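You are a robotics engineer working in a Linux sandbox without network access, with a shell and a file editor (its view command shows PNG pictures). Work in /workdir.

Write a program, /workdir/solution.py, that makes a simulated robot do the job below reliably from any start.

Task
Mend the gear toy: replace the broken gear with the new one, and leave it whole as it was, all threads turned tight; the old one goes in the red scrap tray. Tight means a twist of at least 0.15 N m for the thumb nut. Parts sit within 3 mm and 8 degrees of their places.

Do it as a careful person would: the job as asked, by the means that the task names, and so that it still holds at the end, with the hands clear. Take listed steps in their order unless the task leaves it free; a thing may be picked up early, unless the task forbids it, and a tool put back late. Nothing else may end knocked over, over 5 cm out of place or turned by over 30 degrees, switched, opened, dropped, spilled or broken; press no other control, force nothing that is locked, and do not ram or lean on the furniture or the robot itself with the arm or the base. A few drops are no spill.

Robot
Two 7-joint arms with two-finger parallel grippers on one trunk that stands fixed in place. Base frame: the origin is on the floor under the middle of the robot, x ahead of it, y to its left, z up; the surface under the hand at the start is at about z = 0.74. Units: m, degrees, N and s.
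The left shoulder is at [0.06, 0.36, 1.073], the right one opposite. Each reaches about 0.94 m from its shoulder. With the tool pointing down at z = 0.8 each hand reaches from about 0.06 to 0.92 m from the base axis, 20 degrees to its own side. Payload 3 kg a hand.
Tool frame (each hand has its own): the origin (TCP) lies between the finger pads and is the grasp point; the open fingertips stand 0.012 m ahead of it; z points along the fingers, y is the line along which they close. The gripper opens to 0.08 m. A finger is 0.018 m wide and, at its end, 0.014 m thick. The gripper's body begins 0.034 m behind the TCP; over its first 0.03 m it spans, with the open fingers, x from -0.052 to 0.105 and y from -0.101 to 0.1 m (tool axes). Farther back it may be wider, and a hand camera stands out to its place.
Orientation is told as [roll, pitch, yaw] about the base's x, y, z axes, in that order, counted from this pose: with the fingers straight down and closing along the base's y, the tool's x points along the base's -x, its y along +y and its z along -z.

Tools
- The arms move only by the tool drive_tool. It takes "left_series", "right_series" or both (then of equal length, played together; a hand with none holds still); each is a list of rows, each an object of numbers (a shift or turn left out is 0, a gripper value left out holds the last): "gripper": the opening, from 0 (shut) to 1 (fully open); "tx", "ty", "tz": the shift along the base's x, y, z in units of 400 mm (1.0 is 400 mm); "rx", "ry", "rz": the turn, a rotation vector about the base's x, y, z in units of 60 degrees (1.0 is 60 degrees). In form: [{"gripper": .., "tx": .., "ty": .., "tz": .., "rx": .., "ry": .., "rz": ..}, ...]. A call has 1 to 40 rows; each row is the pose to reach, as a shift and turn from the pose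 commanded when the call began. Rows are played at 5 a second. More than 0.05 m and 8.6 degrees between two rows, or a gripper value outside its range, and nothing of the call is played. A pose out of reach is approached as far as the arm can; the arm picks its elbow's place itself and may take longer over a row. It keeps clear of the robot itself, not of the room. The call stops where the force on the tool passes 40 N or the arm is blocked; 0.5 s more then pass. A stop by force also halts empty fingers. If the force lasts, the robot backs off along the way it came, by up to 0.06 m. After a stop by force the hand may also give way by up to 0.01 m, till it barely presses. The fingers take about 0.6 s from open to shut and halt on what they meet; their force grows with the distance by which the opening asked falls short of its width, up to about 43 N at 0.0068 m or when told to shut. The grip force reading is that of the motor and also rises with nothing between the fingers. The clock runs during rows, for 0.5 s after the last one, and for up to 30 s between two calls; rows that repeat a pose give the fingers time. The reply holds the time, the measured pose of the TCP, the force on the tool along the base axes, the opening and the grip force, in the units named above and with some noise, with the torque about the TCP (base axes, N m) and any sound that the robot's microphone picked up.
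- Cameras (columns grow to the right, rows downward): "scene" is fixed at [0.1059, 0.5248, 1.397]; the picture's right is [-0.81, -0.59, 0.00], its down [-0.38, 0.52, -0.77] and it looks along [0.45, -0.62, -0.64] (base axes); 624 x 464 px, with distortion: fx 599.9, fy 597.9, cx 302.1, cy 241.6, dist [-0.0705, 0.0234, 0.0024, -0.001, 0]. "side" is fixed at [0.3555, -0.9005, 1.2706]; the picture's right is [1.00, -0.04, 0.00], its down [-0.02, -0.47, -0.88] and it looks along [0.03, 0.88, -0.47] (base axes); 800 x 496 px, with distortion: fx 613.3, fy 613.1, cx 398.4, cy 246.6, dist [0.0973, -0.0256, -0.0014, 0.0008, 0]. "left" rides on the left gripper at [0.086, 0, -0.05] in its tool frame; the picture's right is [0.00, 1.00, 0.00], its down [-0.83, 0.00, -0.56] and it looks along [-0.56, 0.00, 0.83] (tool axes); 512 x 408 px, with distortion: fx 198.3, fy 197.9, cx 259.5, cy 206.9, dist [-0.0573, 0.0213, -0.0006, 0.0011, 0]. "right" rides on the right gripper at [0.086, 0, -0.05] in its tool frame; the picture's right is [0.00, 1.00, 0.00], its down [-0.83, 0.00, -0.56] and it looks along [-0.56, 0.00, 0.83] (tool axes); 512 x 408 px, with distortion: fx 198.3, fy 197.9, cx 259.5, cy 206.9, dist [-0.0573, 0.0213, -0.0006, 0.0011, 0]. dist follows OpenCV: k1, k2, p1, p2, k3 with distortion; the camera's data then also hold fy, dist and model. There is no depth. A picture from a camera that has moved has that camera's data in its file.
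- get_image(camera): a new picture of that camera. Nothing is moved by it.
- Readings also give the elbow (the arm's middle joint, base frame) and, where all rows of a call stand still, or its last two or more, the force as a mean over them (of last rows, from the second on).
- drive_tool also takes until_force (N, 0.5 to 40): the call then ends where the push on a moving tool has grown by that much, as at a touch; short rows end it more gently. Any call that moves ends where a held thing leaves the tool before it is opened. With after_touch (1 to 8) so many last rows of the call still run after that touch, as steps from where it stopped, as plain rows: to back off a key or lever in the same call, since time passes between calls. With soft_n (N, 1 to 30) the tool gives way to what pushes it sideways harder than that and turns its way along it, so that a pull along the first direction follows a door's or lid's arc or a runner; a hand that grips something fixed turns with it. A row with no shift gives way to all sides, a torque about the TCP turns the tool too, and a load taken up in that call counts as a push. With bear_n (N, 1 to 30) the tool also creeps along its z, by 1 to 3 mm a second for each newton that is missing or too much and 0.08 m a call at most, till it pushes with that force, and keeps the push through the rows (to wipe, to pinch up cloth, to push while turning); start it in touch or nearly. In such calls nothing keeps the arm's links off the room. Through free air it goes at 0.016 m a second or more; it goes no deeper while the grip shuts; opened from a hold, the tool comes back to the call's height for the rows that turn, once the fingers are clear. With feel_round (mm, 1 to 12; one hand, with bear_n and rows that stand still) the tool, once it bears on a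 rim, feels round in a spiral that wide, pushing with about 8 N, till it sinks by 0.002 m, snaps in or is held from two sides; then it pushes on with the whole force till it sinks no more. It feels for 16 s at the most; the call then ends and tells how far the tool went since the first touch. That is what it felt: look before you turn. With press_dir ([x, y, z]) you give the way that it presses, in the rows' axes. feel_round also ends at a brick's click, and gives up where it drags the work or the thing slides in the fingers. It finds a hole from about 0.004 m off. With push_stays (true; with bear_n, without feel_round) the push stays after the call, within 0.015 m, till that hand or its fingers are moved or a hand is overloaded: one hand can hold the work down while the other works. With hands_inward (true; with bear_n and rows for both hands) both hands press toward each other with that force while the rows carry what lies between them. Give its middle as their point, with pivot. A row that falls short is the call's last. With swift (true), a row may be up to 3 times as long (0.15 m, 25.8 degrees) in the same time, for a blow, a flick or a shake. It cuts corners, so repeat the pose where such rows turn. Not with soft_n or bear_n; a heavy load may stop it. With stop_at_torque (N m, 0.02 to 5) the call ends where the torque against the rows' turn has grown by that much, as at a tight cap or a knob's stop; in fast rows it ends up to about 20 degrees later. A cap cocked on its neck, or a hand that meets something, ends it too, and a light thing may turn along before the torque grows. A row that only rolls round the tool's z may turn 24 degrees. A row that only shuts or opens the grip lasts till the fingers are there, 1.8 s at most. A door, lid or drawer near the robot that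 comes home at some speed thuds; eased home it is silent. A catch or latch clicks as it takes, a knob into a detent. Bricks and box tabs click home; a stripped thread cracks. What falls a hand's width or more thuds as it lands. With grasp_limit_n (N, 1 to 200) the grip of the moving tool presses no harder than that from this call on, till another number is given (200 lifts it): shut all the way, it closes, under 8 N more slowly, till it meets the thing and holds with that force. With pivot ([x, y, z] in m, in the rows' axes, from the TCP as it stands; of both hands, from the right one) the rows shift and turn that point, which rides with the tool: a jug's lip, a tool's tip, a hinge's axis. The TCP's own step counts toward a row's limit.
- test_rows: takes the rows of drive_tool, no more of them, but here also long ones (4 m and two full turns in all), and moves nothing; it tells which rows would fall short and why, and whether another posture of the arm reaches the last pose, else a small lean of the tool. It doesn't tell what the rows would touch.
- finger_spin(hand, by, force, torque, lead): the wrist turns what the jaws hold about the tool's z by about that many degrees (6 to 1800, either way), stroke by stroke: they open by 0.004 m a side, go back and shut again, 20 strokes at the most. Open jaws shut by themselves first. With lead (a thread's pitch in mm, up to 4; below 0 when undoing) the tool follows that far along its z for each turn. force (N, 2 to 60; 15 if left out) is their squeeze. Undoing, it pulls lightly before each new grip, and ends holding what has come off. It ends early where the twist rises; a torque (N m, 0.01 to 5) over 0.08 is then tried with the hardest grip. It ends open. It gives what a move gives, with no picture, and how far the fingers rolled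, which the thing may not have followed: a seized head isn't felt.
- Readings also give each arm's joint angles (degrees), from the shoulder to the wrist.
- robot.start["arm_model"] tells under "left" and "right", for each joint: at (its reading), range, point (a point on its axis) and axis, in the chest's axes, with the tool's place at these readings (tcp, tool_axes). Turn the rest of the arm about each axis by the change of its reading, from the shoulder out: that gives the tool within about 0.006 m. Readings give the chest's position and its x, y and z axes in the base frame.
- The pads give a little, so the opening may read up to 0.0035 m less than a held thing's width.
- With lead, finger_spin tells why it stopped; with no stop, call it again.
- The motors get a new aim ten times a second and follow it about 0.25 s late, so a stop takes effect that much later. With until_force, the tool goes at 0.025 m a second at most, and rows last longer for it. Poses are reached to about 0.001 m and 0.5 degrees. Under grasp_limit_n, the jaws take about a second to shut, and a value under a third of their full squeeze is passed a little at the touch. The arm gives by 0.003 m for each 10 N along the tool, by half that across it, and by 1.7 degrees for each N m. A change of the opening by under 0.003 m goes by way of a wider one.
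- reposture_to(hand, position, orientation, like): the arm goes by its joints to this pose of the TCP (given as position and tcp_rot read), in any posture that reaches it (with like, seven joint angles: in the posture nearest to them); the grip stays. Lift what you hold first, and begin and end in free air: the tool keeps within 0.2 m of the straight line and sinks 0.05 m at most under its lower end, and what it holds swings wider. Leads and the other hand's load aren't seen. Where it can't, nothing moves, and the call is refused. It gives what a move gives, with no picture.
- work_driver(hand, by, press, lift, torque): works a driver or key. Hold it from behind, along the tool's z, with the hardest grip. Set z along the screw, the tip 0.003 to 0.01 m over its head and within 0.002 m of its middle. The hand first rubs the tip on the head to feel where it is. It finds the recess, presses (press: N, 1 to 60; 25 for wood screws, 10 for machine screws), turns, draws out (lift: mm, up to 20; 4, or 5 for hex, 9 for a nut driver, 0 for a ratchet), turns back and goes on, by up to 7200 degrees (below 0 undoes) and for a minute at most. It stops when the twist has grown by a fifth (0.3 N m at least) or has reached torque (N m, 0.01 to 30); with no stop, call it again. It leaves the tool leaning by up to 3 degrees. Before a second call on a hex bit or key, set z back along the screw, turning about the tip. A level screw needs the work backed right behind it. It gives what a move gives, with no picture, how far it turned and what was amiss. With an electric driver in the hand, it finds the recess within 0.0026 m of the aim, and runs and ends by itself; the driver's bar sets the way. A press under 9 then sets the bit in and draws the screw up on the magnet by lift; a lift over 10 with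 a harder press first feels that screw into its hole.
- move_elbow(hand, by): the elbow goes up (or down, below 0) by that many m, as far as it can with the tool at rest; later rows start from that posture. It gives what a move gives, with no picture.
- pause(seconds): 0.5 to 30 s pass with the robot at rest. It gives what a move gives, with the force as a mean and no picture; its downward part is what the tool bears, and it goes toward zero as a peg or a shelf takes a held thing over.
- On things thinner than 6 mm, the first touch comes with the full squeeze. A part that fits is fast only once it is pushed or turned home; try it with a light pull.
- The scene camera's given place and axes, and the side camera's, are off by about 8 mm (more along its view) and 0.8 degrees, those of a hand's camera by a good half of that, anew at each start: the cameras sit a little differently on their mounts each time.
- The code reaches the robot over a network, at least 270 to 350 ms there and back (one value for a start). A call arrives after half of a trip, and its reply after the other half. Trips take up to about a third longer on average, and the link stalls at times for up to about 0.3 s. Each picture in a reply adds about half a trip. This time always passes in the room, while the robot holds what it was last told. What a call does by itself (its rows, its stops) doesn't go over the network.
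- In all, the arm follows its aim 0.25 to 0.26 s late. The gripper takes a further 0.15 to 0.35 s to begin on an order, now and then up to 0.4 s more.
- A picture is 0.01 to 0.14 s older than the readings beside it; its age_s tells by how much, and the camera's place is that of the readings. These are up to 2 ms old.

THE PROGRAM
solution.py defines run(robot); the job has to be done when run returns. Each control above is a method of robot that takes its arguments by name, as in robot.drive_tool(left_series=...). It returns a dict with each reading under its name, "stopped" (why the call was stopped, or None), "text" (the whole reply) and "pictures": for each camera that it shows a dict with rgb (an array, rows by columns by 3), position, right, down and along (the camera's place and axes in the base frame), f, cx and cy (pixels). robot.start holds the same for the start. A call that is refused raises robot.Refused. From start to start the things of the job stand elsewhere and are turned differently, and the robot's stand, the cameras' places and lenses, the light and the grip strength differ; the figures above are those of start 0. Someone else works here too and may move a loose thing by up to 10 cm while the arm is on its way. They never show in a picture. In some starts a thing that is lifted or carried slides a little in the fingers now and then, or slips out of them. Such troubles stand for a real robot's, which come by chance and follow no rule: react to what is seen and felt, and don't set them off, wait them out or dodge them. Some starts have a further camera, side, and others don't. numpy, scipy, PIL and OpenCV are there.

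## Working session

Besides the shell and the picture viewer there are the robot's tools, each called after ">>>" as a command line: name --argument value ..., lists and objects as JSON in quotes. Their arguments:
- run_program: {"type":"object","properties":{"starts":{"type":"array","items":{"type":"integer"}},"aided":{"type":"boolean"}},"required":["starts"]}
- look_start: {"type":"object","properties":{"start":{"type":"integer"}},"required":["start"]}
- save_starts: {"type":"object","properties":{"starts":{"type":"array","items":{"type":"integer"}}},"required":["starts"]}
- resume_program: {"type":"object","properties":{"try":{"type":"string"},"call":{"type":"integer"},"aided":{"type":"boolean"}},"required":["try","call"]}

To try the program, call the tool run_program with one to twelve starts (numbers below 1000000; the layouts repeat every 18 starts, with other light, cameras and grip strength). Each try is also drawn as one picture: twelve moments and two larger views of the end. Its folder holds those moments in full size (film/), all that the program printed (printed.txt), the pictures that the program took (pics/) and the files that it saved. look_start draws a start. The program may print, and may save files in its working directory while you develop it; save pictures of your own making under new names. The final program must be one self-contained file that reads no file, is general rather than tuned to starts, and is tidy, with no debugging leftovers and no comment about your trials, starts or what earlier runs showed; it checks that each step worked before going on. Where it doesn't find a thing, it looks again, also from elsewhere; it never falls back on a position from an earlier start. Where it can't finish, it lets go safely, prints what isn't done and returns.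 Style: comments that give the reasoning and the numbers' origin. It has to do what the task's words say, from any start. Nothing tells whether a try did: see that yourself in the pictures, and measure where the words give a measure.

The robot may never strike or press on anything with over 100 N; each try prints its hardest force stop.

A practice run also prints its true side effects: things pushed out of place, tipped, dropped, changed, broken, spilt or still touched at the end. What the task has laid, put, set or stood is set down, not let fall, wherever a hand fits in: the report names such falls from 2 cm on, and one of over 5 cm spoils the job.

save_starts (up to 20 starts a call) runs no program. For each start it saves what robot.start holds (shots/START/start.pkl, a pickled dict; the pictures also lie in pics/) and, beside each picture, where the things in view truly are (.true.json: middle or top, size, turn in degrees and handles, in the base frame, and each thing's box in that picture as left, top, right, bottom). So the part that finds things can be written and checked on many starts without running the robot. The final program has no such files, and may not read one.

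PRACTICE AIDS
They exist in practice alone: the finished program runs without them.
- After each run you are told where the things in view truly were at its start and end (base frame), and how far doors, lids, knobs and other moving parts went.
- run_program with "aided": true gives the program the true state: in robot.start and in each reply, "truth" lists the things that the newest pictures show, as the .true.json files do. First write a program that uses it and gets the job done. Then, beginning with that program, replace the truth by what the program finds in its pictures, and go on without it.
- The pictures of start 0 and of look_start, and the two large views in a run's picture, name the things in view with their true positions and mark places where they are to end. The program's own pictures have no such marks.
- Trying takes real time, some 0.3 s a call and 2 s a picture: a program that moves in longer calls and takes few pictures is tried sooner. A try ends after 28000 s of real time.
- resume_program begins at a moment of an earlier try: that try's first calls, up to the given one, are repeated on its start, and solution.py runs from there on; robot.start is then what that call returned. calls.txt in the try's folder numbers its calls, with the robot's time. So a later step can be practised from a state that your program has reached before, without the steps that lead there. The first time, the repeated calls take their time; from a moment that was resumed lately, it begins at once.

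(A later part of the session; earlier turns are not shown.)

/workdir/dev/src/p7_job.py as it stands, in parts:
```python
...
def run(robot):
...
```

View /workdir/runs/057_start329/film.png

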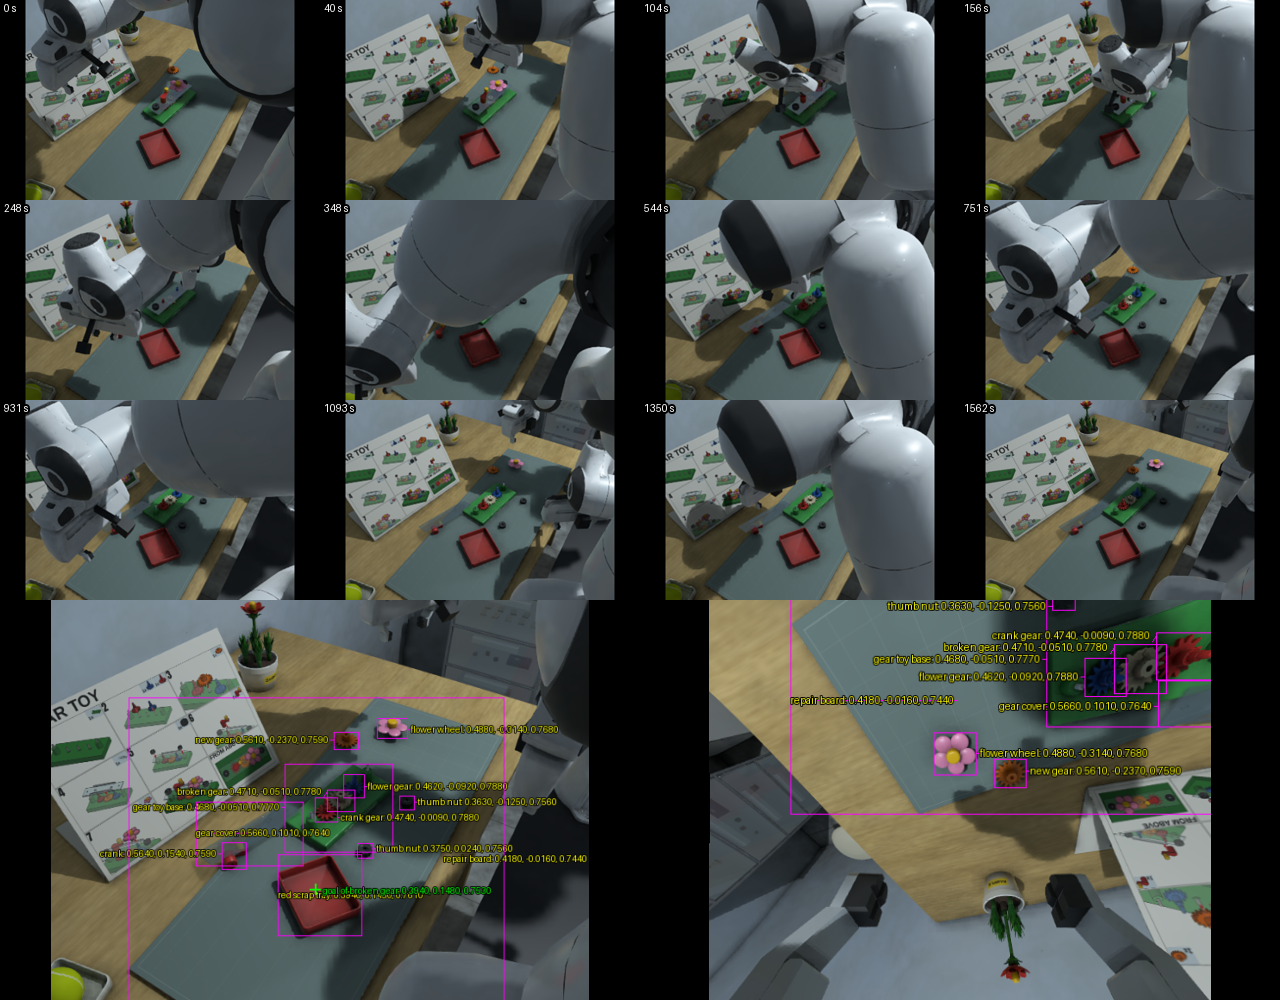

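View /workdir/runs/057_start332/film.png

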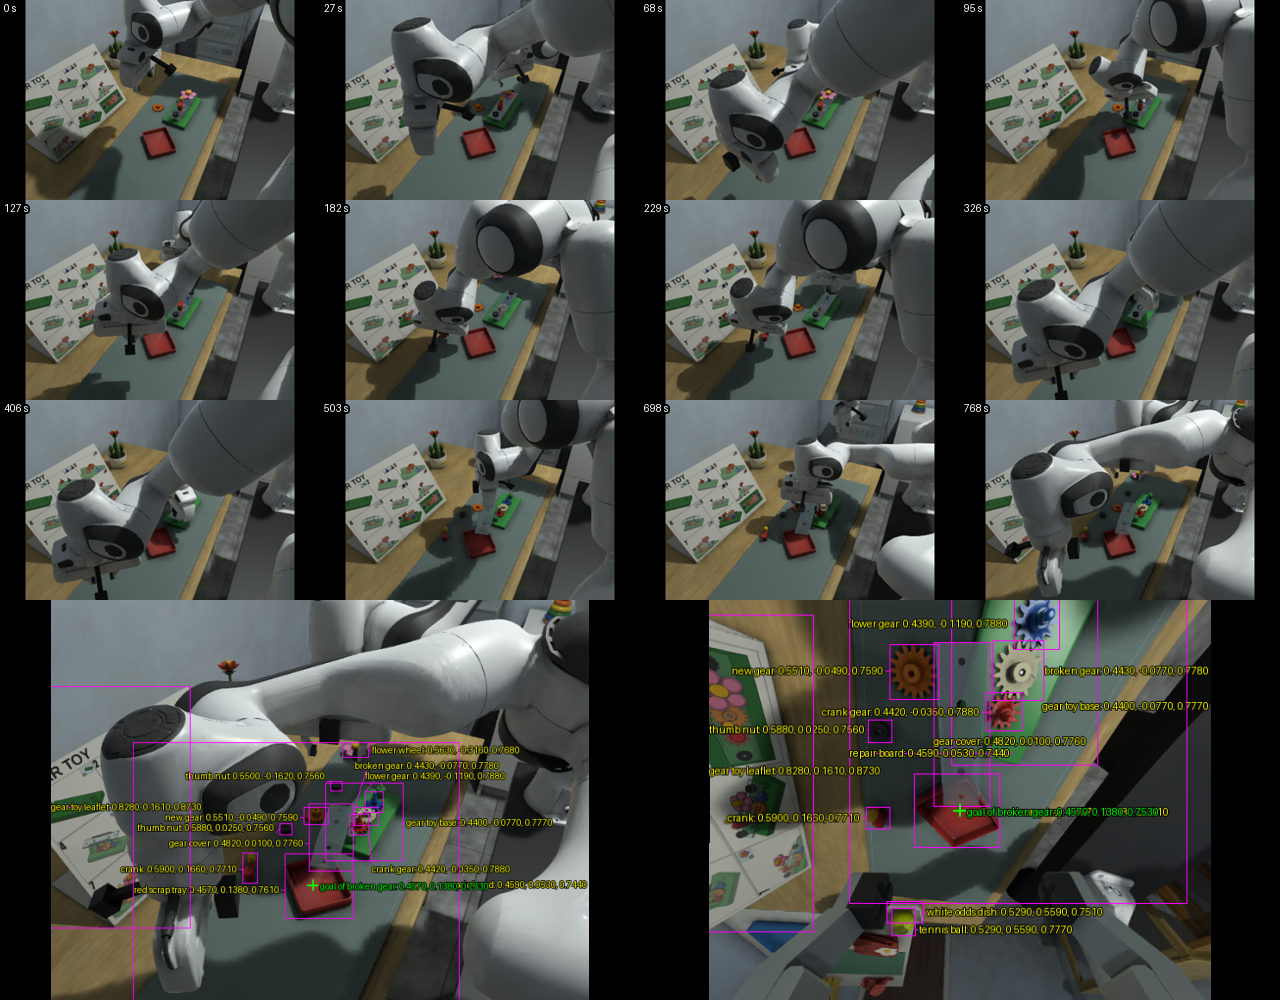

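```bash
cd /workdir && cat dev/src/p2_shapes.py
```

```text
# ---------------------------------------------------------------------------
# The things, as unions of convex solids. Sizes are in mm, measured in pictures
# and between the fingers. Each thing's origin is the middle of its underside.
# The toy's x runs from the crank's end to the flower's end.
# ---------------------------------------------------------------------------

def ring(radius, z, x=0.0, y=0.0, corners=24):
    angle = np.arange(corners) * 2 * np.pi / corners
    return np.c_[x + radius * np.cos(angle), y + radius * np.sin(angle), np.full(corners, z)]


def lathe(profile, x=0.0, y=0.0):
    """A round solid from pairs of radius and height."""
    return np.vstack([ring(radius, z, x, y) for radius, z in profile]) * MM


def rod(radius, bottom, top, x=0.0, y=0.0):
    return lathe([(radius, bottom), (radius, top)], x, y)


def block(xs, ys, zs):
    return np.array(list(itertools.product(xs, ys, zs))) * MM


def slab(length, width, corner, profile):
    """A plate with round corners; the profile gives pairs of inset and height."""
    return np.vstack([lathe([(corner - inset, z) for inset, z in profile],
                            i * (length / 2 - corner), j * (width / 2 - corner))
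                      for i in (-1, 1) for j in (-1, 1)])


def ellipsoid(radii, centre):
    steps = np.radians(np.arange(-90, 91, 22.5))
    ball = np.vstack([ring(np.cos(a), np.sin(a), corners=16) for a in steps])
    return (ball * radii + centre) * MM


def around(solid, count):
    return [carried(turn(z=360 * k / count), solid) for k in range(count)]


def toothed(count, root, tip, half_widths):
    """A gear's disc with one tooth along x; the widths are at its root, middle and tip."""
    radii = (root - 1, (root + tip) / 2, tip)
    tooth = np.vstack([block([r], [-half, half], [0, 5.6]) for r, half in zip(radii, half_widths)])
    return [rod(root, 0, 5.6)] + around(tooth, count)


def moved(shape, pose, colour=True):
    """The shape at another pose; without colour it only hides what is behind it."""
    return [(name if colour else None, [carried(pose, solid) for solid in solids])
            for name, solids in shape]


def solids_of(shape):
    return [solid for _, solids in shape for solid in solids]


def small_gear(colour):
    return [(colour, toothed(12, 14.6, 20.2, (2.27, 2.12, 1.05))
             + [rod(6.3, 0, 21), rod(5.1, 0, 29), lathe([(3.5, 0), (3.5, 38.4), (2.5, 39.4)])])]


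def big_gear(colour):
    return [(colour, toothed(16, 20.1, 26.3, (2.24, 1.61, 0.72)) + [rod(8.6, 0, 20)])]


# A shape lists (colour, solids) from the bottom up, so that later ones hide earlier ones.
BASE = [("green", [slab(209.3, 99.2, 3.8, [(1.1, -0.3), (0, 2.4), (0, 14), (1.1, 16.7),
                                           (3.8, 17.8)])]),
        (None, [solid for x in (-84, 84) for solid in (rod(9, 17, 41, x), rod(3, 41, 56, x))])]
COVER = [("clear", [block([-100, 100], [-26.7, 26.7], [0, 4])]
          + [block([-55, 55], [side * 24.2, side * 26.7], [0, 11]) for side in (-1, 1)])]
NUT = [("black", [lathe([(9.5, 0.4), (12.65, 3), (12.65, 13.2)])])]
CRANK = [("red", [rod(10.7, 0.4, 25.6), block([0, 31.4], [-6.5, 6.5], [20.5, 25])]),
         ("yellow", [lathe([(6, 25.5), (7.45, 37), (7.15, 41.5), (5, 44)], 25)])]
FLOWER = [("pink", [rod(7, 0, 21)] + around(ellipsoid([13.2, 13.6, 4.7], [21.5, 0, 21]), 5)),
          ("yellow", [lathe([(10.4, 23.2), (10.6, 31.6), (10.3, 35.4), (8.4, 37.6)])])]
TRAY = [("red", [block([-58, 58], [-48, 48], [0, 4])]
         + [block([-58, 58], [side * 46, side * 49], [0, 24]) for side in (-1, 1)]
         + [block([side * 56, side * 59], [-48, 48], [0, 24]) for side in (-1, 1)])]


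def pads(opening):
    """The black finger pads in the tool frame: a block each, with a round boss inside."""
    half = opening / MM / 2
    boss = lathe([(6.4, half), (7.5, half + 1.85)], y=6)[:, [0, 2, 1]]
    pad = block([-10.7, 8.4], [half + 0.85, half + 9.45], [-4.2, 9.95])
    return [("black", [solid * [1, side, 1] for solid in (pad, boss) for side in (-1, 1)])]


def finger_solids(opening):
    """Pads and links in the tool frame, a little larger than they are."""
    half = opening / MM / 2
    solids = []
    for side in (-1, 1):
        pad = block([-10, 10], [side * (half - 0.5), side * (half + 16)], [-12, 13.5])
        link = np.vstack([block([-11, 11], [side * (half + 4), side * (half + 17)], [-4]),
                          block([-20, 20], [side * (half + 10), side * (half + 50)], [-34])])
        solids += [pad, link]
    return solids
```

```bash
cd /workdir && cat dev/src/p3_vision.py
```

```text
# ---------------------------------------------------------------------------
# Seeing: a thing is found by its colour, and its outline is then fitted to
# the edges in the picture.
# ---------------------------------------------------------------------------

# The hand camera in the tool frame, as the task gives it; its columns are right, down, along.
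NOMINAL_MOUNT = shift(0.086, 0, -0.05) @ np.array(
    [[0, -0.8268, -0.5625, 0], [1, 0, 0, 0], [0, -0.5625, 0.8268, 0], [0, 0, 0, 1]])

# Hues as (log red/green, log blue/green), which shadows hardly change, and their spread:
# one for both, or one for each. A picture's colour cast is first taken out by the mat's hue.
MAT_HUE = np.array([-0.19, 0.01])
HUES = {"green": (-0.70, -0.55, 0.28), "red": (1.05, -0.05, 0.40), "pink": (0.43, 0.27, 0.24),
        "orange": (0.57, -0.85, 0.22, 0.60), "yellow": (0.22, -1.25, 0.24, 0.38),
        "blue": (-0.70, 0.80, 0.45), "cream": (0.0, -0.13, 0.12), "wood": (0.17, -0.50, 0.17),
        "mat": (*MAT_HUE, 0.075), "clear": (-0.14, 0.078, 0.08, 0.05),
        "black": (-0.10, 0.10, 0.095)}

# Maps of the table from above cover all that the hands can reach on it.
CELL = 2.5 * MM
CELLS = np.dstack(np.meshgrid(np.arange(0.15, 0.95, CELL), np.arange(-0.8, 0.65, CELL),
                              indexing="ij"))


def cells_near(pose, radius):
    return np.linalg.norm(CELLS - place(pose)[:2], axis=2) < radius


def cells_of(points):
    """The indices of the cells under these points."""
    indices = np.round((points[..., :2] - CELLS[0, 0]) / CELL).astype(int)
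    return tuple(np.moveaxis(np.clip(indices, 0, np.array(CELLS.shape[:2]) - 1), -1, 0))


def distances_to(mask):
    return cv2.distanceTransform(np.uint8(mask == 0), cv2.DIST_L2, 5) * CELL


def hues(rgb, blur):
    logs = np.log(cv2.GaussianBlur(rgb, (0, 0), blur) + 4)
    return logs[..., ::2] - logs[..., 1:2]


def camera_of(picture):
    """The camera's pose as a picture states it."""
    camera = shift(*picture["position"])
    axes = np.transpose([picture["right"], picture["down"], picture["along"]])
    camera[:3, :3] = Rotation.from_matrix(axes).as_matrix()
    return camera


class View:
    """One picture of a hand camera, with the tool's pose when it was taken."""

    HAND_ROW = 352  # the gripper's body fills the rows from here on

    def __init__(self, picture, tcp, mount, opening, cast):
        # The picture tells the hand's turn more finely than the readings, but not its place.
        self.tool = camera_of(picture) @ inverse(NOMINAL_MOUNT)
        self.tool[:3, 3] = tcp
        self.mount = mount
        self.opening = opening
        self.focal = np.array([picture["f"], picture.get("fy", picture["f"])])
        self.centre = np.array([picture["cx"], picture["cy"]])
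        self.dist = np.array(picture.get("dist", np.zeros(5)), float)
        self.raw = np.asarray(picture["rgb"], np.float32)
        self.balance(cast)

    def balance(self, usual):
        """Take out the colour cast: the commonest hue near the mat's is made equal to it.

        Once the camera's usual cast is known, the search keeps near it, as the floor's hue
        is only 0.1 off the mat's.
        """
        centre, width = (np.zeros(2), 0.3) if usual is None else (usual, 0.06)
        near = hues(self.raw, 1.5)[:self.HAND_ROW:3, ::3].reshape(-1, 2) - MAT_HUE - centre
        counts, edges, _ = np.histogram2d(*near.T, bins=40, range=[[-width, width]] * 2)
        counts = cv2.GaussianBlur(counts, (0, 0), 0.25 / width)
        peak = np.array(np.unravel_index(counts.argmax(), counts.shape))
        self.cast = centre + (edges[peak] + width / 40) * (0 < peak.min() and peak.max() < 39)
        self.rgb = self.raw * np.exp(-np.float32([self.cast[0], 0, self.cast[1]]))
        self.maps = {}

    @property
    def camera(self):
        return self.tool @ self.mount

    def pixels(self, points):
        """Where points that are given in the camera's frame show."""
        x, y = (points[:, :2] / np.maximum(points[:, 2:], 0.005)).T
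        k1, k2, p1, p2, k3 = self.dist
        r2 = np.minimum(x * x + y * y, 4)  # the lens formula only holds within the picture
        radial = 1 + r2 * (k1 + r2 * (k2 + r2 * k3))
        bent = np.c_[x * radial + 2 * p1 * x * y + p2 * (r2 + 2 * x * x),
                     y * radial + 2 * p2 * x * y + p1 * (r2 + 2 * y * y)]
        return bent * self.focal + self.centre

    def project(self, points):
        return self.pixels(carried(inverse(self.camera), np.atleast_2d(points)))

    def inside(self, pixels, margin=4):
        return ((pixels >= margin).all(1) & (pixels[:, 0] < self.rgb.shape[1] - margin)
                & (pixels[:, 1] < self.HAND_ROW - margin))

    def likeness(self, colour):
        """For each pixel, from 0 to 1, how much it looks like this colour."""
        if colour not in self.maps:
            red, blue, *spread = HUES[colour]
            # A hue that differs only faintly from its neighbours needs more smoothing.
            away = (hues(self.rgb, 0.6 if spread[0] > 0.1 else 1.2) - [red, blue]) / spread
            self.maps[colour] = np.float32(1 / (1 + (away ** 2).sum(2) ** 2))
        return self.maps[colour]

    def covered(self, solids):
        """The pixels that these solids, given in the base frame, and the hand itself cover."""
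        mask = np.zeros(self.rgb.shape[:2], np.uint8)
        mask[self.HAND_ROW:] = 1
        fingers = [carried(self.tool, solid) for solid in finger_solids(self.opening)]
        for solid in list(solids) + fingers:
            points = carried(inverse(self.camera), solid)
            if points[:, 2].max() > 0.02:
                corners = np.clip(self.pixels(self.rim(points, 4)), -2000, 2000)
                cv2.fillPoly(mask, [np.round(corners).astype(np.int32)], 1)
        return cv2.dilate(mask, np.ones((5, 5), np.uint8)) > 0

    def from_above(self, colour, height, hidden, cells):
        """The likeness to a colour for each cell at this height; nan where it isn't seen."""
        points = np.dstack([cells, np.full(cells.shape[:2], height)]).reshape(-1, 3)
        pixels = np.float32(self.project(points).reshape(cells.shape))
        like = np.where(self.covered(hidden), np.float32("nan"), self.likeness(colour))
        return cv2.remap(like, np.clip(pixels, -9, 999), None, cv2.INTER_LINEAR,
                         borderValue=float("nan"))

    def overlap(self, shape, pose):
        """How many more of the pixels that a shape would cover have its colours than haven't."""
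        to_camera = inverse(self.camera) @ pose
        solids = [(rank, carried(to_camera, solid))
                  for rank, (_, solids) in enumerate(shape, 1) for solid in solids]
        ranks = np.zeros(self.rgb.shape[:2], np.uint8)
        for rank, points in sorted(solids, key=lambda entry: -entry[1][:, 2].mean()):
            corners = np.round(np.clip(self.pixels(points), -2000, 2000) * 16).astype(np.int32)
            cv2.fillConvexPoly(ranks, cv2.convexHull(corners), rank, shift=4)
        return sum(float((self.likeness(colour)[ranks == rank] - 0.35).sum())
                   for rank, (colour, _) in enumerate(shape, 1))

    def rim(self, points, spacing):
        """Points along the outline of one convex solid; all in the camera's frame."""
        if points[:, 2].min() < 0.005:
            points = np.c_[points[:, :2], np.maximum(points[:, 2], 0.005)]
        flat = (points[:, :2] / points[:, 2:] * self.focal).astype(np.float32)
        order = cv2.convexHull(flat, returnPoints=False)[:, 0]
        order = np.append(order, order[0])
        way = np.r_[0, np.cumsum(np.linalg.norm(np.diff(flat[order], axis=0), axis=1))]
        at = np.linspace(0, way[-1], int(np.clip(way[-1] / spacing, 8, 1500)), endpoint=False)
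        # Equal steps in the picture are equal steps of point / depth and of 1 / depth.
        ends = np.c_[points[order, :2], np.ones(len(order))] / points[order, 2:]
        steps = np.transpose([np.interp(at, way, column) for column in ends.T])
        return np.c_[steps[:, :2], np.ones(len(at))] / steps[:, 2:]

    def outline(self, shape, pose, spacing=2.0, behind_fingers=True):
        """Per colour, the shape's visible edge: points in its frame, pixels, outward normals."""
        to_camera = inverse(self.camera) @ pose
        layers = [(colour, [carried(to_camera, solid) for solid in solids])
                  for colour, solids in shape]
        if behind_fingers:
            layers.append((None, [carried(inverse(self.mount), solid)
                                  for solid in finger_solids(self.opening)]))
        height, width = self.rgb.shape[:2]
        ranks = np.zeros((2 * height, 2 * width), np.uint8)
        rims = []
        for rank, (colour, solids) in enumerate(layers, 1):
            for solid in solids:
                if solid[:, 2].max() < 0.02:
                    continue
                points = self.rim(solid, spacing)
                pixels = self.pixels(points)
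                corners = np.round(np.clip(pixels, -2000, 2000) * 32).astype(np.int32)
                cv2.fillPoly(ranks, [corners], rank, shift=4)
                if colour:
                    along = np.roll(pixels, -1, 0) - np.roll(pixels, 1, 0)
                    normals = along[:, ::-1] * [1, -1]
                    normals /= np.linalg.norm(normals, axis=1, keepdims=True) + 1e-9
                    rims.append((rank, np.c_[points, pixels, normals][self.inside(pixels)]))
        edges = []
        for rank, (colour, _) in enumerate(layers, 1):
            rows = [part for owner, part in rims if owner == rank and len(part)]
            if not rows:
                continue
            rows = np.vstack(rows)
            probes = [np.round(2 * (rows[:, 3:5] + step * rows[:, 5:])) for step in (-1, 1, 2.5)]
            at = [ranks[tuple(probe.astype(int).T[::-1])] for probe in probes]
            rows = rows[(at[0] == rank) & (at[1] < rank) & (at[2] < rank)]
            points = carried(inverse(to_camera), rows[:, :3])
            if colour == "green":
                # Seen at a grazing angle the base's sides look grey, so their feet are left out.
                brows = self.pixels(carried(to_camera, np.maximum(points, [-1, -1, 14 * MM])))
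                side = ((rows[:, 3:5] - brows) * rows[:, 5:]).sum(1)
                plain = (side < 0.3) | (side > 5)
                rows, points = rows[plain], points[plain]
            if len(rows):
                edges.append((colour, points, rows[:, 3:5], rows[:, 5:]))
        return edges

    def edge_offsets(self, colour, pixels, normals, reach):
        """How far along each normal the colour really ends, and how clearly (0 to 1)."""
        steps = np.arange(-reach - 4, reach + 4.1, 0.5)
        grid = (pixels[:, None] + steps[:, None] * normals[:, None]).astype(np.float32)
        like, rgb = (cv2.remap(image, grid[..., 0], grid[..., 1], cv2.INTER_LINEAR,
                               borderMode=cv2.BORDER_REPLICATE)
                     for image in (self.likeness(colour), self.rgb))
        if colour == "black":
            # Its unlit sides have no hue to speak of, so each halving of the light counts too.
            like = 0.4 * like - 0.7 * np.log2(rgb.mean(2) + 4)
        middle = np.arange(8, len(steps) - 8)
        drop = sum(like[:, middle - k] - like[:, middle + k] for k in (2, 3, 4)) / 3
        best = np.argmax(drop * (1 - 0.3 * (steps[middle] / reach) ** 2), axis=1)
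        each = np.arange(len(pixels))
        near = rgb[each[:, None], middle[best][:, None] + np.arange(-8, 9)]
        if colour == "black":
            amount = -near.sum(2)
        else:
            # Blur mixes colours linearly. The part of the inner colour that the outer one
            # lacks therefore falls fastest at the true edge, whatever the shadows there.
            inner, outer = near[:, 3:6].mean(1), near[:, 12:15].mean(1) + 1
            outer /= np.linalg.norm(outer, axis=1, keepdims=True)
            own = inner - outer * (inner * outer).sum(1, keepdims=True)
            amount = np.einsum("ijk,ik->ij", near, own)
        slope = amount[:, :-2] - amount[:, 2:]
        slope = slope[:, :-2] + 2 * slope[:, 1:-1] + slope[:, 2:]
        peak = 3 + np.argmax(slope[:, 3:10], axis=1)
        before, top, after = (slope[each, peak + k] for k in (-1, 0, 1))
        fine = np.clip((after - before) / np.maximum(4 * top - 2 * before - 2 * after, 1e-6), -1, 1)
        return steps[middle[best]] + 0.5 * (peak - 6 + fine), np.clip(drop[each, best], 0, 1)


def nudged(pose, change):
    """The pose moved in its own frame by a shift in mm and a turn in degrees."""
    return pose @ shift(*change[:3] * MM) @ turn(*change[3:6])


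ON_SURFACE = (30, 30, 0, 0, 0, 30)  # spread in mm and degrees of a thing that can only slide
MOUNT_SPREAD = (4, 4, 4, 0.5, 0.5, 0.5)  # the task's figures for a hand camera


def fit(views, shape, pose, spread=ON_SURFACE, reaches=(8, 5, 3, 2), calibrate=False):
    """Fit a shape's pose to the edges in the views, looking for them within ever fewer pixels.

    With calibrate, the camera's mount is fitted too, and the finger pads then count as well.
    Gives the pose and the share of the outline that lies on a clear edge.
    """
    spread = np.array(tuple(spread) + (MOUNT_SPREAD if calibrate else (0,) * 6), float)
    free = np.flatnonzero(spread)
    change = np.zeros(12)
    if calibrate:
        known = inverse(NOMINAL_MOUNT) @ views[0].mount
        change[6:] = np.r_[place(known) / MM, turn_between(np.eye(4), known)]
    for reach in reaches:
        found = []
        for view in views:
            edges = [(False, *edge) for edge in view.outline(shape, nudged(pose, change))]
            if calibrate and reach <= 5:
                edges += [(True, *edge) for edge in
                          view.outline(pads(view.opening), view.tool, behind_fingers=False)]
            for own, colour, points, pixels, normals in edges:
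                offsets, clearness = view.edge_offsets(colour, pixels, normals, reach)
                found.append((view, own, points, pixels + offsets[:, None] * normals, normals,
                              clearness))
        if sum(len(edge[2]) for edge in found) < 12:
            return pose, 0.0
        clear = np.clip((np.concatenate([edge[-1] for edge in found]) - 0.1) / 0.25, 0, 1)

        def misses(trial):
            lengths = []
            for view, own, points, seen, normals, _ in found:
                mount = nudged(NOMINAL_MOUNT, trial[6:]) if calibrate else view.mount
                frame = inverse(view.tool @ mount) @ (view.tool if own else nudged(pose, trial))
                lengths.append(((view.pixels(carried(frame, points)) - seen) * normals).sum(1))
            return np.concatenate(lengths)

        miss = misses(change)
        slopes = np.transpose([(misses(change + 0.01 * np.eye(12)[k]) - miss) / 0.01 for k in free])
        step = np.zeros(len(free))
        for width in (0.6, 0.4, 0.3, 0.25, 0.25):
            left = miss + slopes @ step
            weights = clear / (1 + (left / (width * reach)) ** 2) ** 2
            weighted = slopes.T * weights
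            step = -np.linalg.solve(weighted @ slopes + np.diag(spread[free] ** -2.0),
                                    weighted @ miss + change[free] / spread[free] ** 2)
        change[free] += step
        if calibrate:
            for view in views:
                view.mount = nudged(NOMINAL_MOUNT, change[6:])
    # Each of the first two freedoms is judged by the edges that face its way: the long sides
    # of a thing still fit when it has been pushed along them.
    facing = slopes[:, :2] ** 2 / (np.sum(slopes[:, :2] ** 2, axis=1, keepdims=True) + 1e-9)
    good = clear * (np.abs(miss + slopes @ step) < 1.0)
    return nudged(pose, change), float(np.min(good @ facing / (facing.sum(0) + 2)))


def settle(views, shape, pose, spread):
    """Fit until the pose stays, and give (share, pose); a fit that wanders on has found nothing."""
    for _ in range(4):
        last = pose
        pose, share = fit(views, shape, last, spread)
        if alike(last, pose, 2.5 * MM, 4):
            return share, pose
    return 0.0, pose


def from_above(views, colour, height, hidden, cells=CELLS):
    """The mean likeness over the views that see each cell; nan where none does."""
    maps = np.array([view.from_above(colour, height, hidden, cells) for view in views])
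    count = np.isfinite(maps).sum(0)
    return np.where(count > 0, np.nansum(maps, 0) / np.maximum(count, 1), np.nan)


def footprint(solids, size):
    """The cells that the solids cover from above, in a square round the origin."""
    mask = np.zeros((size, size), np.uint8)
    for solid in solids:
        corners = np.round((solid[:, 1::-1] / CELL + size // 2) * 16).astype(np.int32)
        cv2.fillConvexPoly(mask, cv2.convexHull(corners), 1, shift=4)
    return mask


def likely_poses(views, shape, height, period, area, hidden, count=3):
    """Where in an area the colours of a shape that stands level match best, as (match, pose)."""
    posed = moved(shape, shift(z=height))
    size = 2 * int(max(np.hypot(*solid[:, :2].T).max()
                       for _, solids in posed for solid in solids) / CELL) + 11
    window = tuple(slice(max(at.min() - size // 2, 0), at.max() + size // 2)
                   for at in np.nonzero(area))
    cells, area = CELLS[window], area[window]
    maps = [colour and np.float32(np.nan_to_num(
        from_above(views, colour, np.vstack(solids)[:, 2].mean(), hidden, cells), nan=0.1))
        for colour, solids in posed]
    yaws = np.linspace(0, period, int(np.ceil(period / 10)), endpoint=False)
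    scores = np.zeros((len(yaws), *area.shape), np.float32)
    for score, yaw in zip(scores, yaws):
        masks = [footprint(solids, size) for _, solids in moved(posed, turn(z=yaw))]
        total = 0
        for k, like in enumerate(maps):
            inner = masks[k] > sum(masks[k + 1:])
            if like is None or not inner.any():
                continue
            # A colour has to be there within its outline and missing in a band round it.
            band = cv2.dilate(masks[k], np.ones((9, 9), np.uint8)) > masks[k]
            weight = np.sqrt(inner.sum())
            score += weight * cv2.filter2D(like, -1, inner / inner.sum() - band / band.sum())
            total += weight
        score *= area / total
    found = []
    for _ in range(count):
        k, i, j = np.unravel_index(scores.argmax(), scores.shape)
        found.append((float(scores[k, i, j]), level((*cells[i, j], height), yaws[k])))
        similar = np.abs(wrap(yaws - yaws[k], period)) < 25
        scores[similar, max(i - 8, 0):i + 9, max(j - 8, 0):j + 9] = 0
    return found


def tumbled_poses(views, shape, period, near, hidden, count=6):
    """Poses near a point, any way up, where a shape's colours match best in several views."""
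    def overlap(pose):
        return sum(view.overlap(shape, pose @ shift(*-middle)) for view in views)

    hulls = [ConvexHull(solid) for solid in solids_of(shape)]
    middle = np.average([hull.points.mean(0) for hull in hulls], 0, [hull.area for hull in hulls])
    # Its middle is where the lines of sight to the middles of its colour patches meet.
    points = near + np.mgrid[-60:61:3, -60:61:3, -6:100:3].reshape(3, -1).T * MM
    agreement = np.ones(len(points))
    blur = 1200 * np.linalg.norm(np.vstack(solids_of(shape)) - middle, axis=1).mean()  # pixels
    for view in views:
        like = np.max([view.likeness(colour) for colour, _ in shape], axis=0)
        like = cv2.GaussianBlur(like * ~view.covered(hidden), (0, 0), blur)
        pixels = np.clip(view.project(points)[:, ::-1], 0, np.array(like.shape) - 1)
        agreement *= like[tuple(np.round(pixels).astype(int).T)] + 0.02
    poses = [level(points[agreement.argmax()], towards) @ turn(y=angle) @ turn(z=spin)
             for angle in np.arange(0, 181, 22.5)
             for towards in np.linspace(0, 360, int(14 * np.sin(np.radians(angle))) + 1, False)
             for spin in np.arange(0, period or 1, 24)]
    found = []
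    for pose in sorted(poses, key=overlap, reverse=True)[:count]:
        for steps in np.outer((1, 1, 0.5), (5, 5, 5, 12, 12, 12)):
            for change in np.diag(steps):
                pose = max((nudged(pose, way * change) for way in (0, -1, 1)), key=overlap)
        found.append(pose @ shift(*-middle))
    return found
```

```bash
cd /workdir && for s in 329 332; do echo == $s; grep -n get_image runs/057_start$s/calls.txt | awk '{printf "%s:%s ", $1, $2}' | sed 's/[0-9]*:\([0-9]*\):/\1@/g' | cut -c1-900; echo; ls runs/057_start$s/pics | grep png | sed -n 20,45p | tr '\n' ' '; echo; done; cat runs/057_start332/pics/$(ls runs/057_start332/pics | grep json | sed -n 30p) | cut -c1-700
```

```text
== 329
2@4.1 4@7.1 7@19.2 9@22.7 12@28.6 15@39.9 17@43.4 20@48.7 23@59.5 25@62.7 27@66.0 30@78.3 39@98.2 50@121.5 55@128.9 57@133.8 66@152.8 76@174.7 81@182.1 84@189.3 131@298.8 133@306.0 138@313.4 141@323.1 143@326.4 186@432.0 189@442.4 194@449.7 197@461.6 208@484.1 210@488.2 212@491.5 214@495.2 216@501.4 218@505.3 220@508.6 222@517.4 224@522.6 226@527.2 228@530.7 230@534.6 232@540.4 234@544.3 236@547.6 238@554.1 240@558.2 242@562.6 244@566.1 246@570.2 248@574.8 250@578.5 252@582.0 254@591.4 256@596.9 258@602.5 260@606.0 262@609.4 264@614.8 266@618.3 268@621.7 272@634.4 274@638.5 276@642.0 278@646.0 281@653.6 283@657.7 285@661.2 287@669.3 289@674.1 291@678.9 293@682.0 295@685.6 297@691.4 299@695.3 301@698.8 303@705.9 305@710.0 307@714.4 309@717.9 311@722.2 313@728.4 315@732.3 317@735.7 319@745.6 321@751.1 323@756.9 325@760.3 327@765.3 329@771.4 331@774.9 333@778.3 337@791.5 339@795.6 341@799.1

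074_right.png 085_left.png 098_left.png 103_left.png 107_right.png 162_right.png 164_right.png 170_right.png 173_right.png 175_right.png 223_right.png 227_right.png 232_right.png 235_left.png 247_left.png 250_left.png 252_left.png 254_left.png 256_left.png 258_left.png 260_left.png 263_left.png 265_right.png 267_left.png 269_left.png 271_left.png 
== 332
2@3.7 4@7.5 7@18.1 9@21.6 12@27.4 15@38.9 17@42.5 20@48.3 23@61.7 25@65.2 27@68.7 31@85.0 40@105.6 50@127.8 55@135.3 57@140.1 65@157.2 76@182.5 81@190.1 83@195.1 127@302.6 130@311.3 135@318.8 138@326.4 184@437.2 186@444.7 191@451.9 194@464.7 209@497.0 212@503.7 214@507.1 216@510.6 219@521.8 221@525.4 224@532.3 226@535.8 228@539.2 231@553.0 233@556.6 235@560.2 237@567.6 242@579.1 245@590.5 251@604.0 254@612.7 258@625.4 260@629.7 262@633.2 264@636.8 266@643.2 269@649.5 271@653.9 273@657.4 275@661.0 278@672.0 280@676.8 283@683.8 285@687.3 287@690.9 289@698.2 295@712.0 298@721.9 302@735.4 304@739.8 306@743.3 308@746.9 311@759.6 

076_right.png 086_left.png 100_left.png 105_left.png 108_right.png 159_right.png 163_right.png 168_right.png 172_right.png 223_right.png 225_right.png 231_right.png 234_left.png 250_left.png 254_left.png 256_left.png 258_left.png 261_left.png 263_right.png 267_left.png 269_left.png 271_left.png 274_right.png 276_right.png 278_right.png 281_right.png 
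{"position": [0.673, 0.009, 0.8338], "right": [-0.1895, -0.9818, -0.0024], "down": [-0.8108, 0.155, 0.5646], "along": [-0.5539, 0.1089, -0.8254], "f": 198.3, "cx": 259.5, "cy": 206.9, "fy": 197.9, "dist": [-0.0573, 0.0213, -0.0006, 0.0011, 0], "model": "radial", "age_s": 0.051}
```

```bash
cd /workdir && cat > /tmp/m.py <<'EOF'
import cv2,numpy as np,sys,glob
def load(run,n):
    f=glob.glob('/workdir/runs/%s/pics/%03d_*.png'%(run,n))[0]; im=cv2.imread(f)[:352]
    cv2.putText(im,run[-3:]+' '+f.split('/')[-1][:-4],(4,14),0,0.5,(0,255,255),1); return im
ims=[load('057_start329',n) for n in (250,252,254,256)]+[load('057_start332',n) for n in (254,256,258,261)]
rows=[np.hstack(ims[0:3]),np.hstack(ims[3:6]),np.hstack(ims[6:8]+[np.zeros_like(ims[0])])]
cv2.imwrite('/workdir/dev/a.png',np.vstack(rows))
EOF
python3 /tmp/m.py; cat dev/vv.py
```

```text
# load all sources and the views of a run
import glob,pickle,json,os,time
for _f in sorted(glob.glob('/workdir/dev/src/p*.py')): exec(open(_f).read())
_vt=open('/workdir/dev/vt.py').read()
exec(_vt[_vt.index('def overlay'):])
def recs(run,start):
    out=[]
    with open(f'/workdir/runs/{run:03d}_start{start}/views.pkl','rb') as f:
        while True:
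            try: out.append(pickle.load(f))
            except EOFError: break
    if out and 'tcp' not in out[0]:
        import re
        last={}
        for l in open(f'/workdir/runs/{run:03d}_start{start}/log.txt'):
            m=re.match(r'#\d+ (?:\d+s|reposture) ([lr])\w* (?:x\d+ )?(\[.*?\])',l)
            if m: last[m[1]]=np.array(eval(m[2]))
            m=re.match(r'#\d+ pic(\d+) ([lr])',l)
            if m: r=out[int(m[1])]; r['old']=place(camera_of(r['pic'])@inverse(NOMINAL_MOUNT))-r['offset']; r['tcp']=last.get(m[2],r['old'])
    return out
def views(run,start,which=None):
    out=[]
    for i,r in enumerate(recs(run,start)):
        if which is not None and i not in which: out.append(None); continue
        v=View(dict(r['pic'],rgb=cv2.imdecode(r['jpg'],1)),r['tcp'],r['mount'],r['opening'],r.get('cast'))
        v.truth=r['truth']; v.belief=r['belief']; v.side=r['side']; v.name=f"{run}/{start}/{i}{r['side'][0]}"; out.append(v)
    return out
def bgr(v,gain=1): 
    im=np.clip(v.rgb[...,::-1]*gain,0,255).astype(np.uint8).copy(); cv2.putText(im,v.name,(4,14),0,0.5,(0,255,255),1); return im
class Dummy:
    def __init__(s,run,start): s.start=pickle.load(open(f'/workdir/runs/{run:03d}_start{start}/start.pkl','rb'))
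def job_at(run,start,step=None):
    j=Job(Dummy(run,start))
    if step is not None:
        h=open('/workdir/dev/harness.py').read(); exec(h[h.index('def _all(j)'):],globals())
        _restore(j,pickle.load(open(f'/workdir/runs/{run:03d}_start{start}/state{step:02d}.pkl','rb'))[1])
    return j
def believe(j,v):
    """set the job's things as they were believed when the view was taken"""
    pool=[j.toy,j.tray]+j.parts; used=[]
    for h in j.hands:
        if h.side==v.side:
            j.hands[0].readings[h.side+'_position']=place(v.tool); j.hands[0].readings[h.side+'_tcp_rot']=Rotation.from_matrix((v.tool@FINGERS_DOWN)[:3,:3]).as_euler('xyz',degrees=True)
    for (n,i),(T,c) in v.belief.items():
        t=next(t for t in pool if t.name==n and t not in used); used.append(t)
        t.put(T,{'toy':j.toy,'scrap tray':j.tray,'left':j.hands[0],'right':j.hands[1],None:None}[c])
    return j
def true(v,name): return [t for t in v.truth if t['name']==name]
def true_toy(v):
    a,b=[np.array(t['centre']) for t in true(v,'thumb nut')]; t=true(v,'gear toy base')[0]
    y=np.degrees(np.arctan2(*(b-a)[1::-1])); y=t['yaw']+wrap(y-t['yaw'],180)
    c=(a+b+np.array(t['centre']))/3
    return level((c[0],c[1],MAT),(y+t['yaw'])/2)
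exec(_vt[_vt.index('def offset_of'):_vt.index('ST15=')])
def true_toy(v):
    """least squares over all parts that sit in the toy"""
    t=true(v,'gear toy base')
    if not t or t[0]['tilt']>0: return None
    t=t[0]; c=np.array(t['centre'][:2]); d=np.array([np.cos(np.radians(t['yaw'])),np.sin(np.radians(t['yaw']))]); U=[0];P=[c]
    for n,us in (('crank gear',[-.042]),('flower gear',[.042]),('thumb nut',[-.084,.084]),('new gear',[0]),('gear cover',[0])):
        for x in true(v,n):
            for u in us:
                if np.linalg.norm(np.array(x['centre'][:2])-c-u*d)<0.0015 and x['centre'][2]<0.803 and (n!='gear cover'): U.append(u);P.append(x['centre'][:2])
    U=np.array(U);P=np.array(P); y=t['yaw']
    if np.ptp(U)>0.1:
        k=np.polyfit(U,P,1)[0]; y=(y+y+wrap(np.degrees(np.arctan2(k[1],k[0]))-y))/2
    d=np.array([np.cos(np.radians(y)),np.sin(np.radians(y))])
    return level((*(P-np.outer(U,d)).mean(0),MAT),y)
RUNS=[(37,15),(37,11),(38,15)]+[(39,s) for s in (0,1,2,3,5,6,9,10)]
def stepviews(run,s):
    """pic index -> (step, text lines after it)"""
    import re
    out={};step=None;i=None
    for l in open(f'/workdir/runs/{run:03d}_start{s}/log.txt'):
        if l.startswith('=='): step=int(l.split()[1])
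        m=re.match(r'#\d+ pic(\d+)',l)
        if m: i=int(m[1]); out[i]=[step,'']
        elif l.startswith('   ') and i is not None: out[i][1]+=l
    return out
```

View /workdir/dev/a.png

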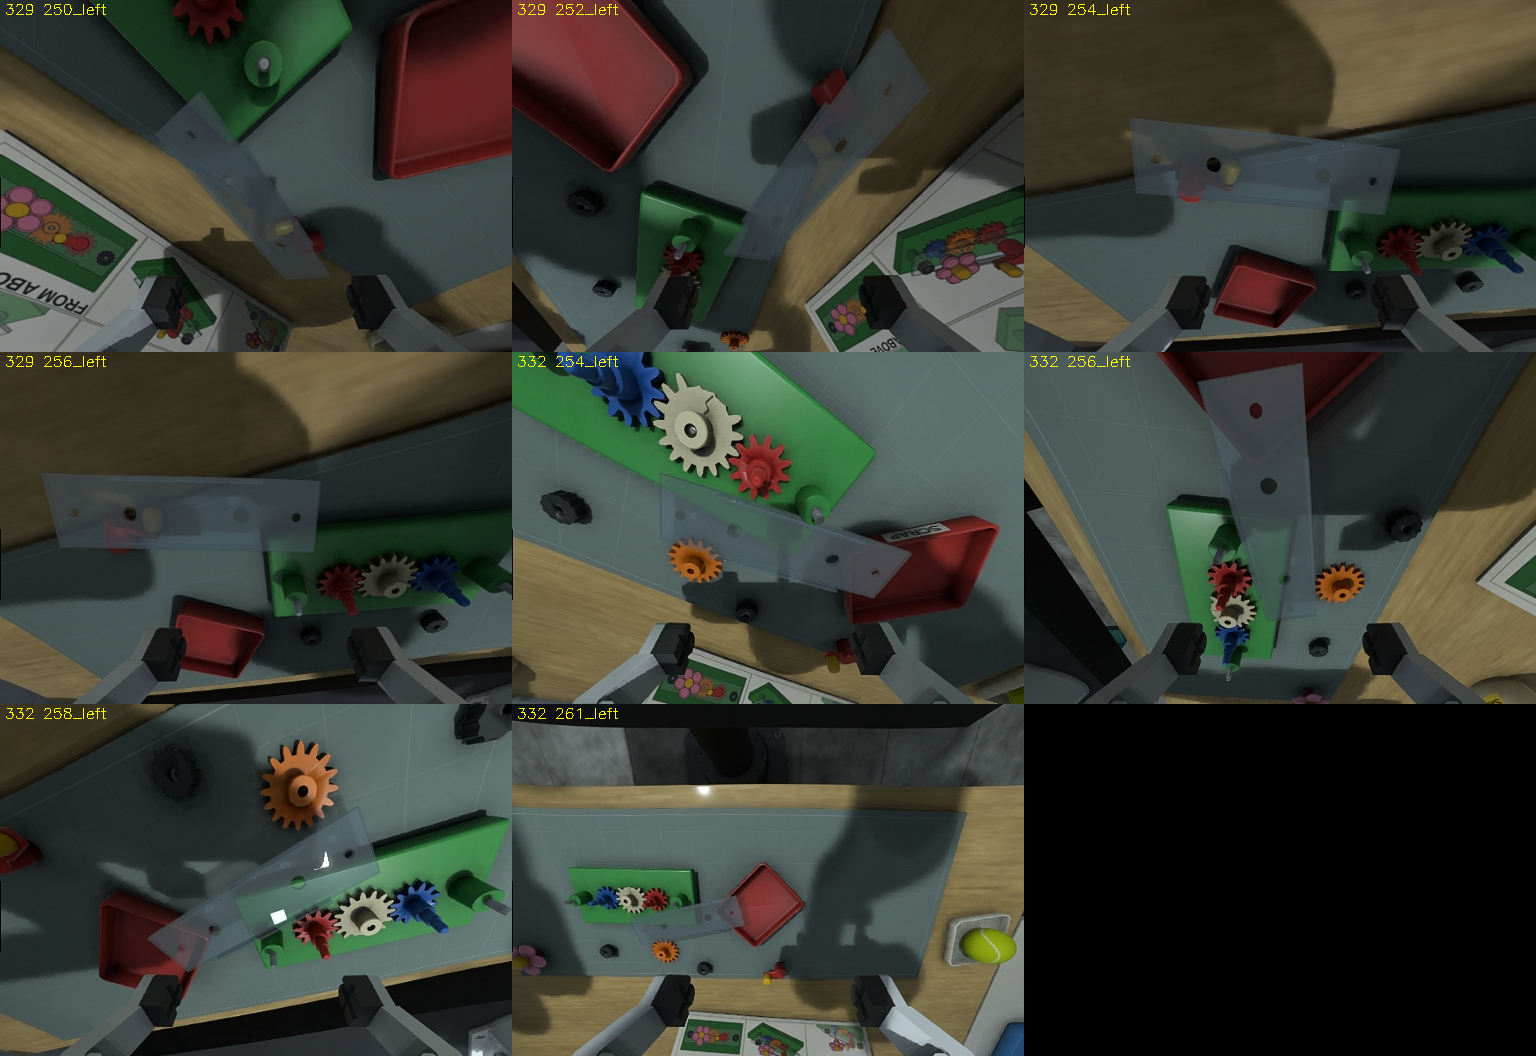

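>>> save_starts --starts '[329,332]'

```text
shots/329: start.pkl, pics/000_scene.true.json, pics/000_right.true.json, pics/000_left.true.json, pics/000_side.true.json
shots/332: start.pkl, pics/000_scene.true.json, pics/000_right.true.json, pics/000_left.true.json, pics/000_side.true.json
```

```bash
cd /workdir && cat dev/src/p1_geometry.py | sed -n 44,110p; sed -n '/^def overlay/,/^def offset_of/p' dev/vt.py | head -30; ls runs/057_start329/pics | grep png | head -20 | tr '\n' ' '
```

```text
    return np.asarray(points) @ pose[:3, :3].T + pose[:3, 3]


def place(pose):
    return pose[:3, 3].copy()


def heading(pose):
    """The direction of the pose's x axis, seen from above."""
    return float(np.degrees(np.arctan2(pose[1, 0], pose[0, 0])))


def tilt(pose):
    return float(np.degrees(np.arccos(np.clip(pose[2, 2], -1, 1))))


def turn_between(start, end):
    """The rotation vector, in base axes, that takes one pose to the other."""
    return Rotation.from_matrix(end[:3, :3] @ start[:3, :3].T).as_rotvec(degrees=True)


def wrap(angle, period=360.0):
    return (angle + period / 2) % period - period / 2


def level(point, yaw):
    return shift(*point) @ turn(z=yaw)


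def raised(pose, height):
    return shift(z=height) @ pose


def backed(tool, distance):
    """A tool's pose drawn back along its fingers."""
    return tool @ shift(z=-distance)


def spun(pose, angle):
    """The pose turned about the vertical through its own origin."""
    return level(place(pose), angle) @ shift(*-place(pose)) @ pose


def apart(first, second):
    """The distance of two poses, seen from above."""
    return float(np.linalg.norm(first[:2, 3] - second[:2, 3]))


def alike(first, second, distance, angle):
    return (np.linalg.norm(place(first) - place(second)) < distance
            and np.linalg.norm(turn_between(first, second)) < angle)


def tool_pose(point, yaw, lean=0.0):
    """Fingers down at a point; with lean > 0 the hand's back leans to its camera's side."""
    return level(point, yaw) @ turn(y=-lean) @ FINGERS_DOWN


def tool_yaw(pose):
    """Taken from the closing line, which a lean leaves alone."""
    return float(np.degrees(np.arctan2(-pose[0, 1], pose[1, 1])))


def tool_lean(pose):
    return float(np.degrees(np.arctan2(-pose[2, 0], -pose[2, 2])))


def overlay(v,items,box=None,k=4,gain=1.0,pad=14):
    E=[e for sh,T in items for e in v.outline(sh,T)]
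    if box is None:
        P=np.vstack([e[2] for e in E]); box=np.r_[np.maximum(P.min(0)-pad,0),P.max(0)+pad].astype(int)
    im=np.clip(v.rgb[box[1]:box[3],box[0]:box[2],::-1]*gain,0,255).astype(np.uint8)
    if k>50: k=k/max(im.shape[:2])
    im=cv2.resize(im,None,fx=k,fy=k,interpolation=cv2.INTER_CUBIC)
    for c,_,px,n in E:
        for p in (px-box[:2]+0.5)*k-0.5: cv2.circle(im,tuple(np.round(p*8).astype(int)),7,(255,255,0),-1,cv2.LINE_AA,3)
    cv2.putText(im,getattr(v,'name',''),(4,14),0,0.5,(0,255,255),1)
    return im
def montage(ims,cols,out='/workdir/dev/a.png'):
    h=max(i.shape[0] for i in ims); w=max(i.shape[1] for i in ims)
    ims=[np.pad(i,((0,h-i.shape[0]),(0,w-i.shape[1]),(0,0))) for i in ims]
    while len(ims)%cols: ims.append(np.zeros_like(ims[0]))
    cv2.imwrite(out,np.vstack([np.hstack(ims[i:i+cols]) for i in range(0,len(ims),cols)]))
def pp(T): return '%s yaw %.2f tilt %.1f'%(np.round(place(T)*1000,2),heading(T),tilt(T))
def pm(M):
    k=inverse(NOMINAL_MOUNT)@M; return np.round(np.r_[place(k)/MM,turn_between(np.eye(4),k)],2)
from scipy.spatial import cKDTree
def shapefit(build,th,items,mounts=(),iters=(4,3,2,2),verbose=True):
    """th: dict name->(value,sigma). items: [ [views,pose,spread,extra(th)->shape or None] ]; mounts: list of lists of views sharing a free mount"""
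    names=list(th); x0=[th[n][0] for n in names]; sg=[th[n][1] for n in names]
    for it in items: x0+=[0]*6; sg+=list(it[2])
    for m in mounts: x0+=list(pm(m[0].mount)); sg+=[10,10,10,2,2,2]
    x0=np.array(x0,float); sg=np.array(sg,float); x=x0.copy(); free=np.flatnonzero(sg); n=len(names); nm=n+6*len(items)
    def setup(x):
        for k,m in enumerate(mounts):
            for v in m: v.mount=nudged(NOMINAL_MOUNT,x[nm+6*k:nm+6*k+6])
        P=dict(zip(names,x)); return [((it[3] if len(it)>3 else build)(P),nudged(it[1],x[n+6*k:n+6*k+6])) for k,it in enumerate(items)]
000_left.png 000_right.png 000_scene.png 000_side.png 002_left.png 005_right.png 009_right.png 012_right.png 016_right.png 021_left.png 023_left.png 027_left.png 031_right.png 034_right.png 036_right.png 040_left.png 052_right.png 066_right.png 072_right.png 074_right.png 
```

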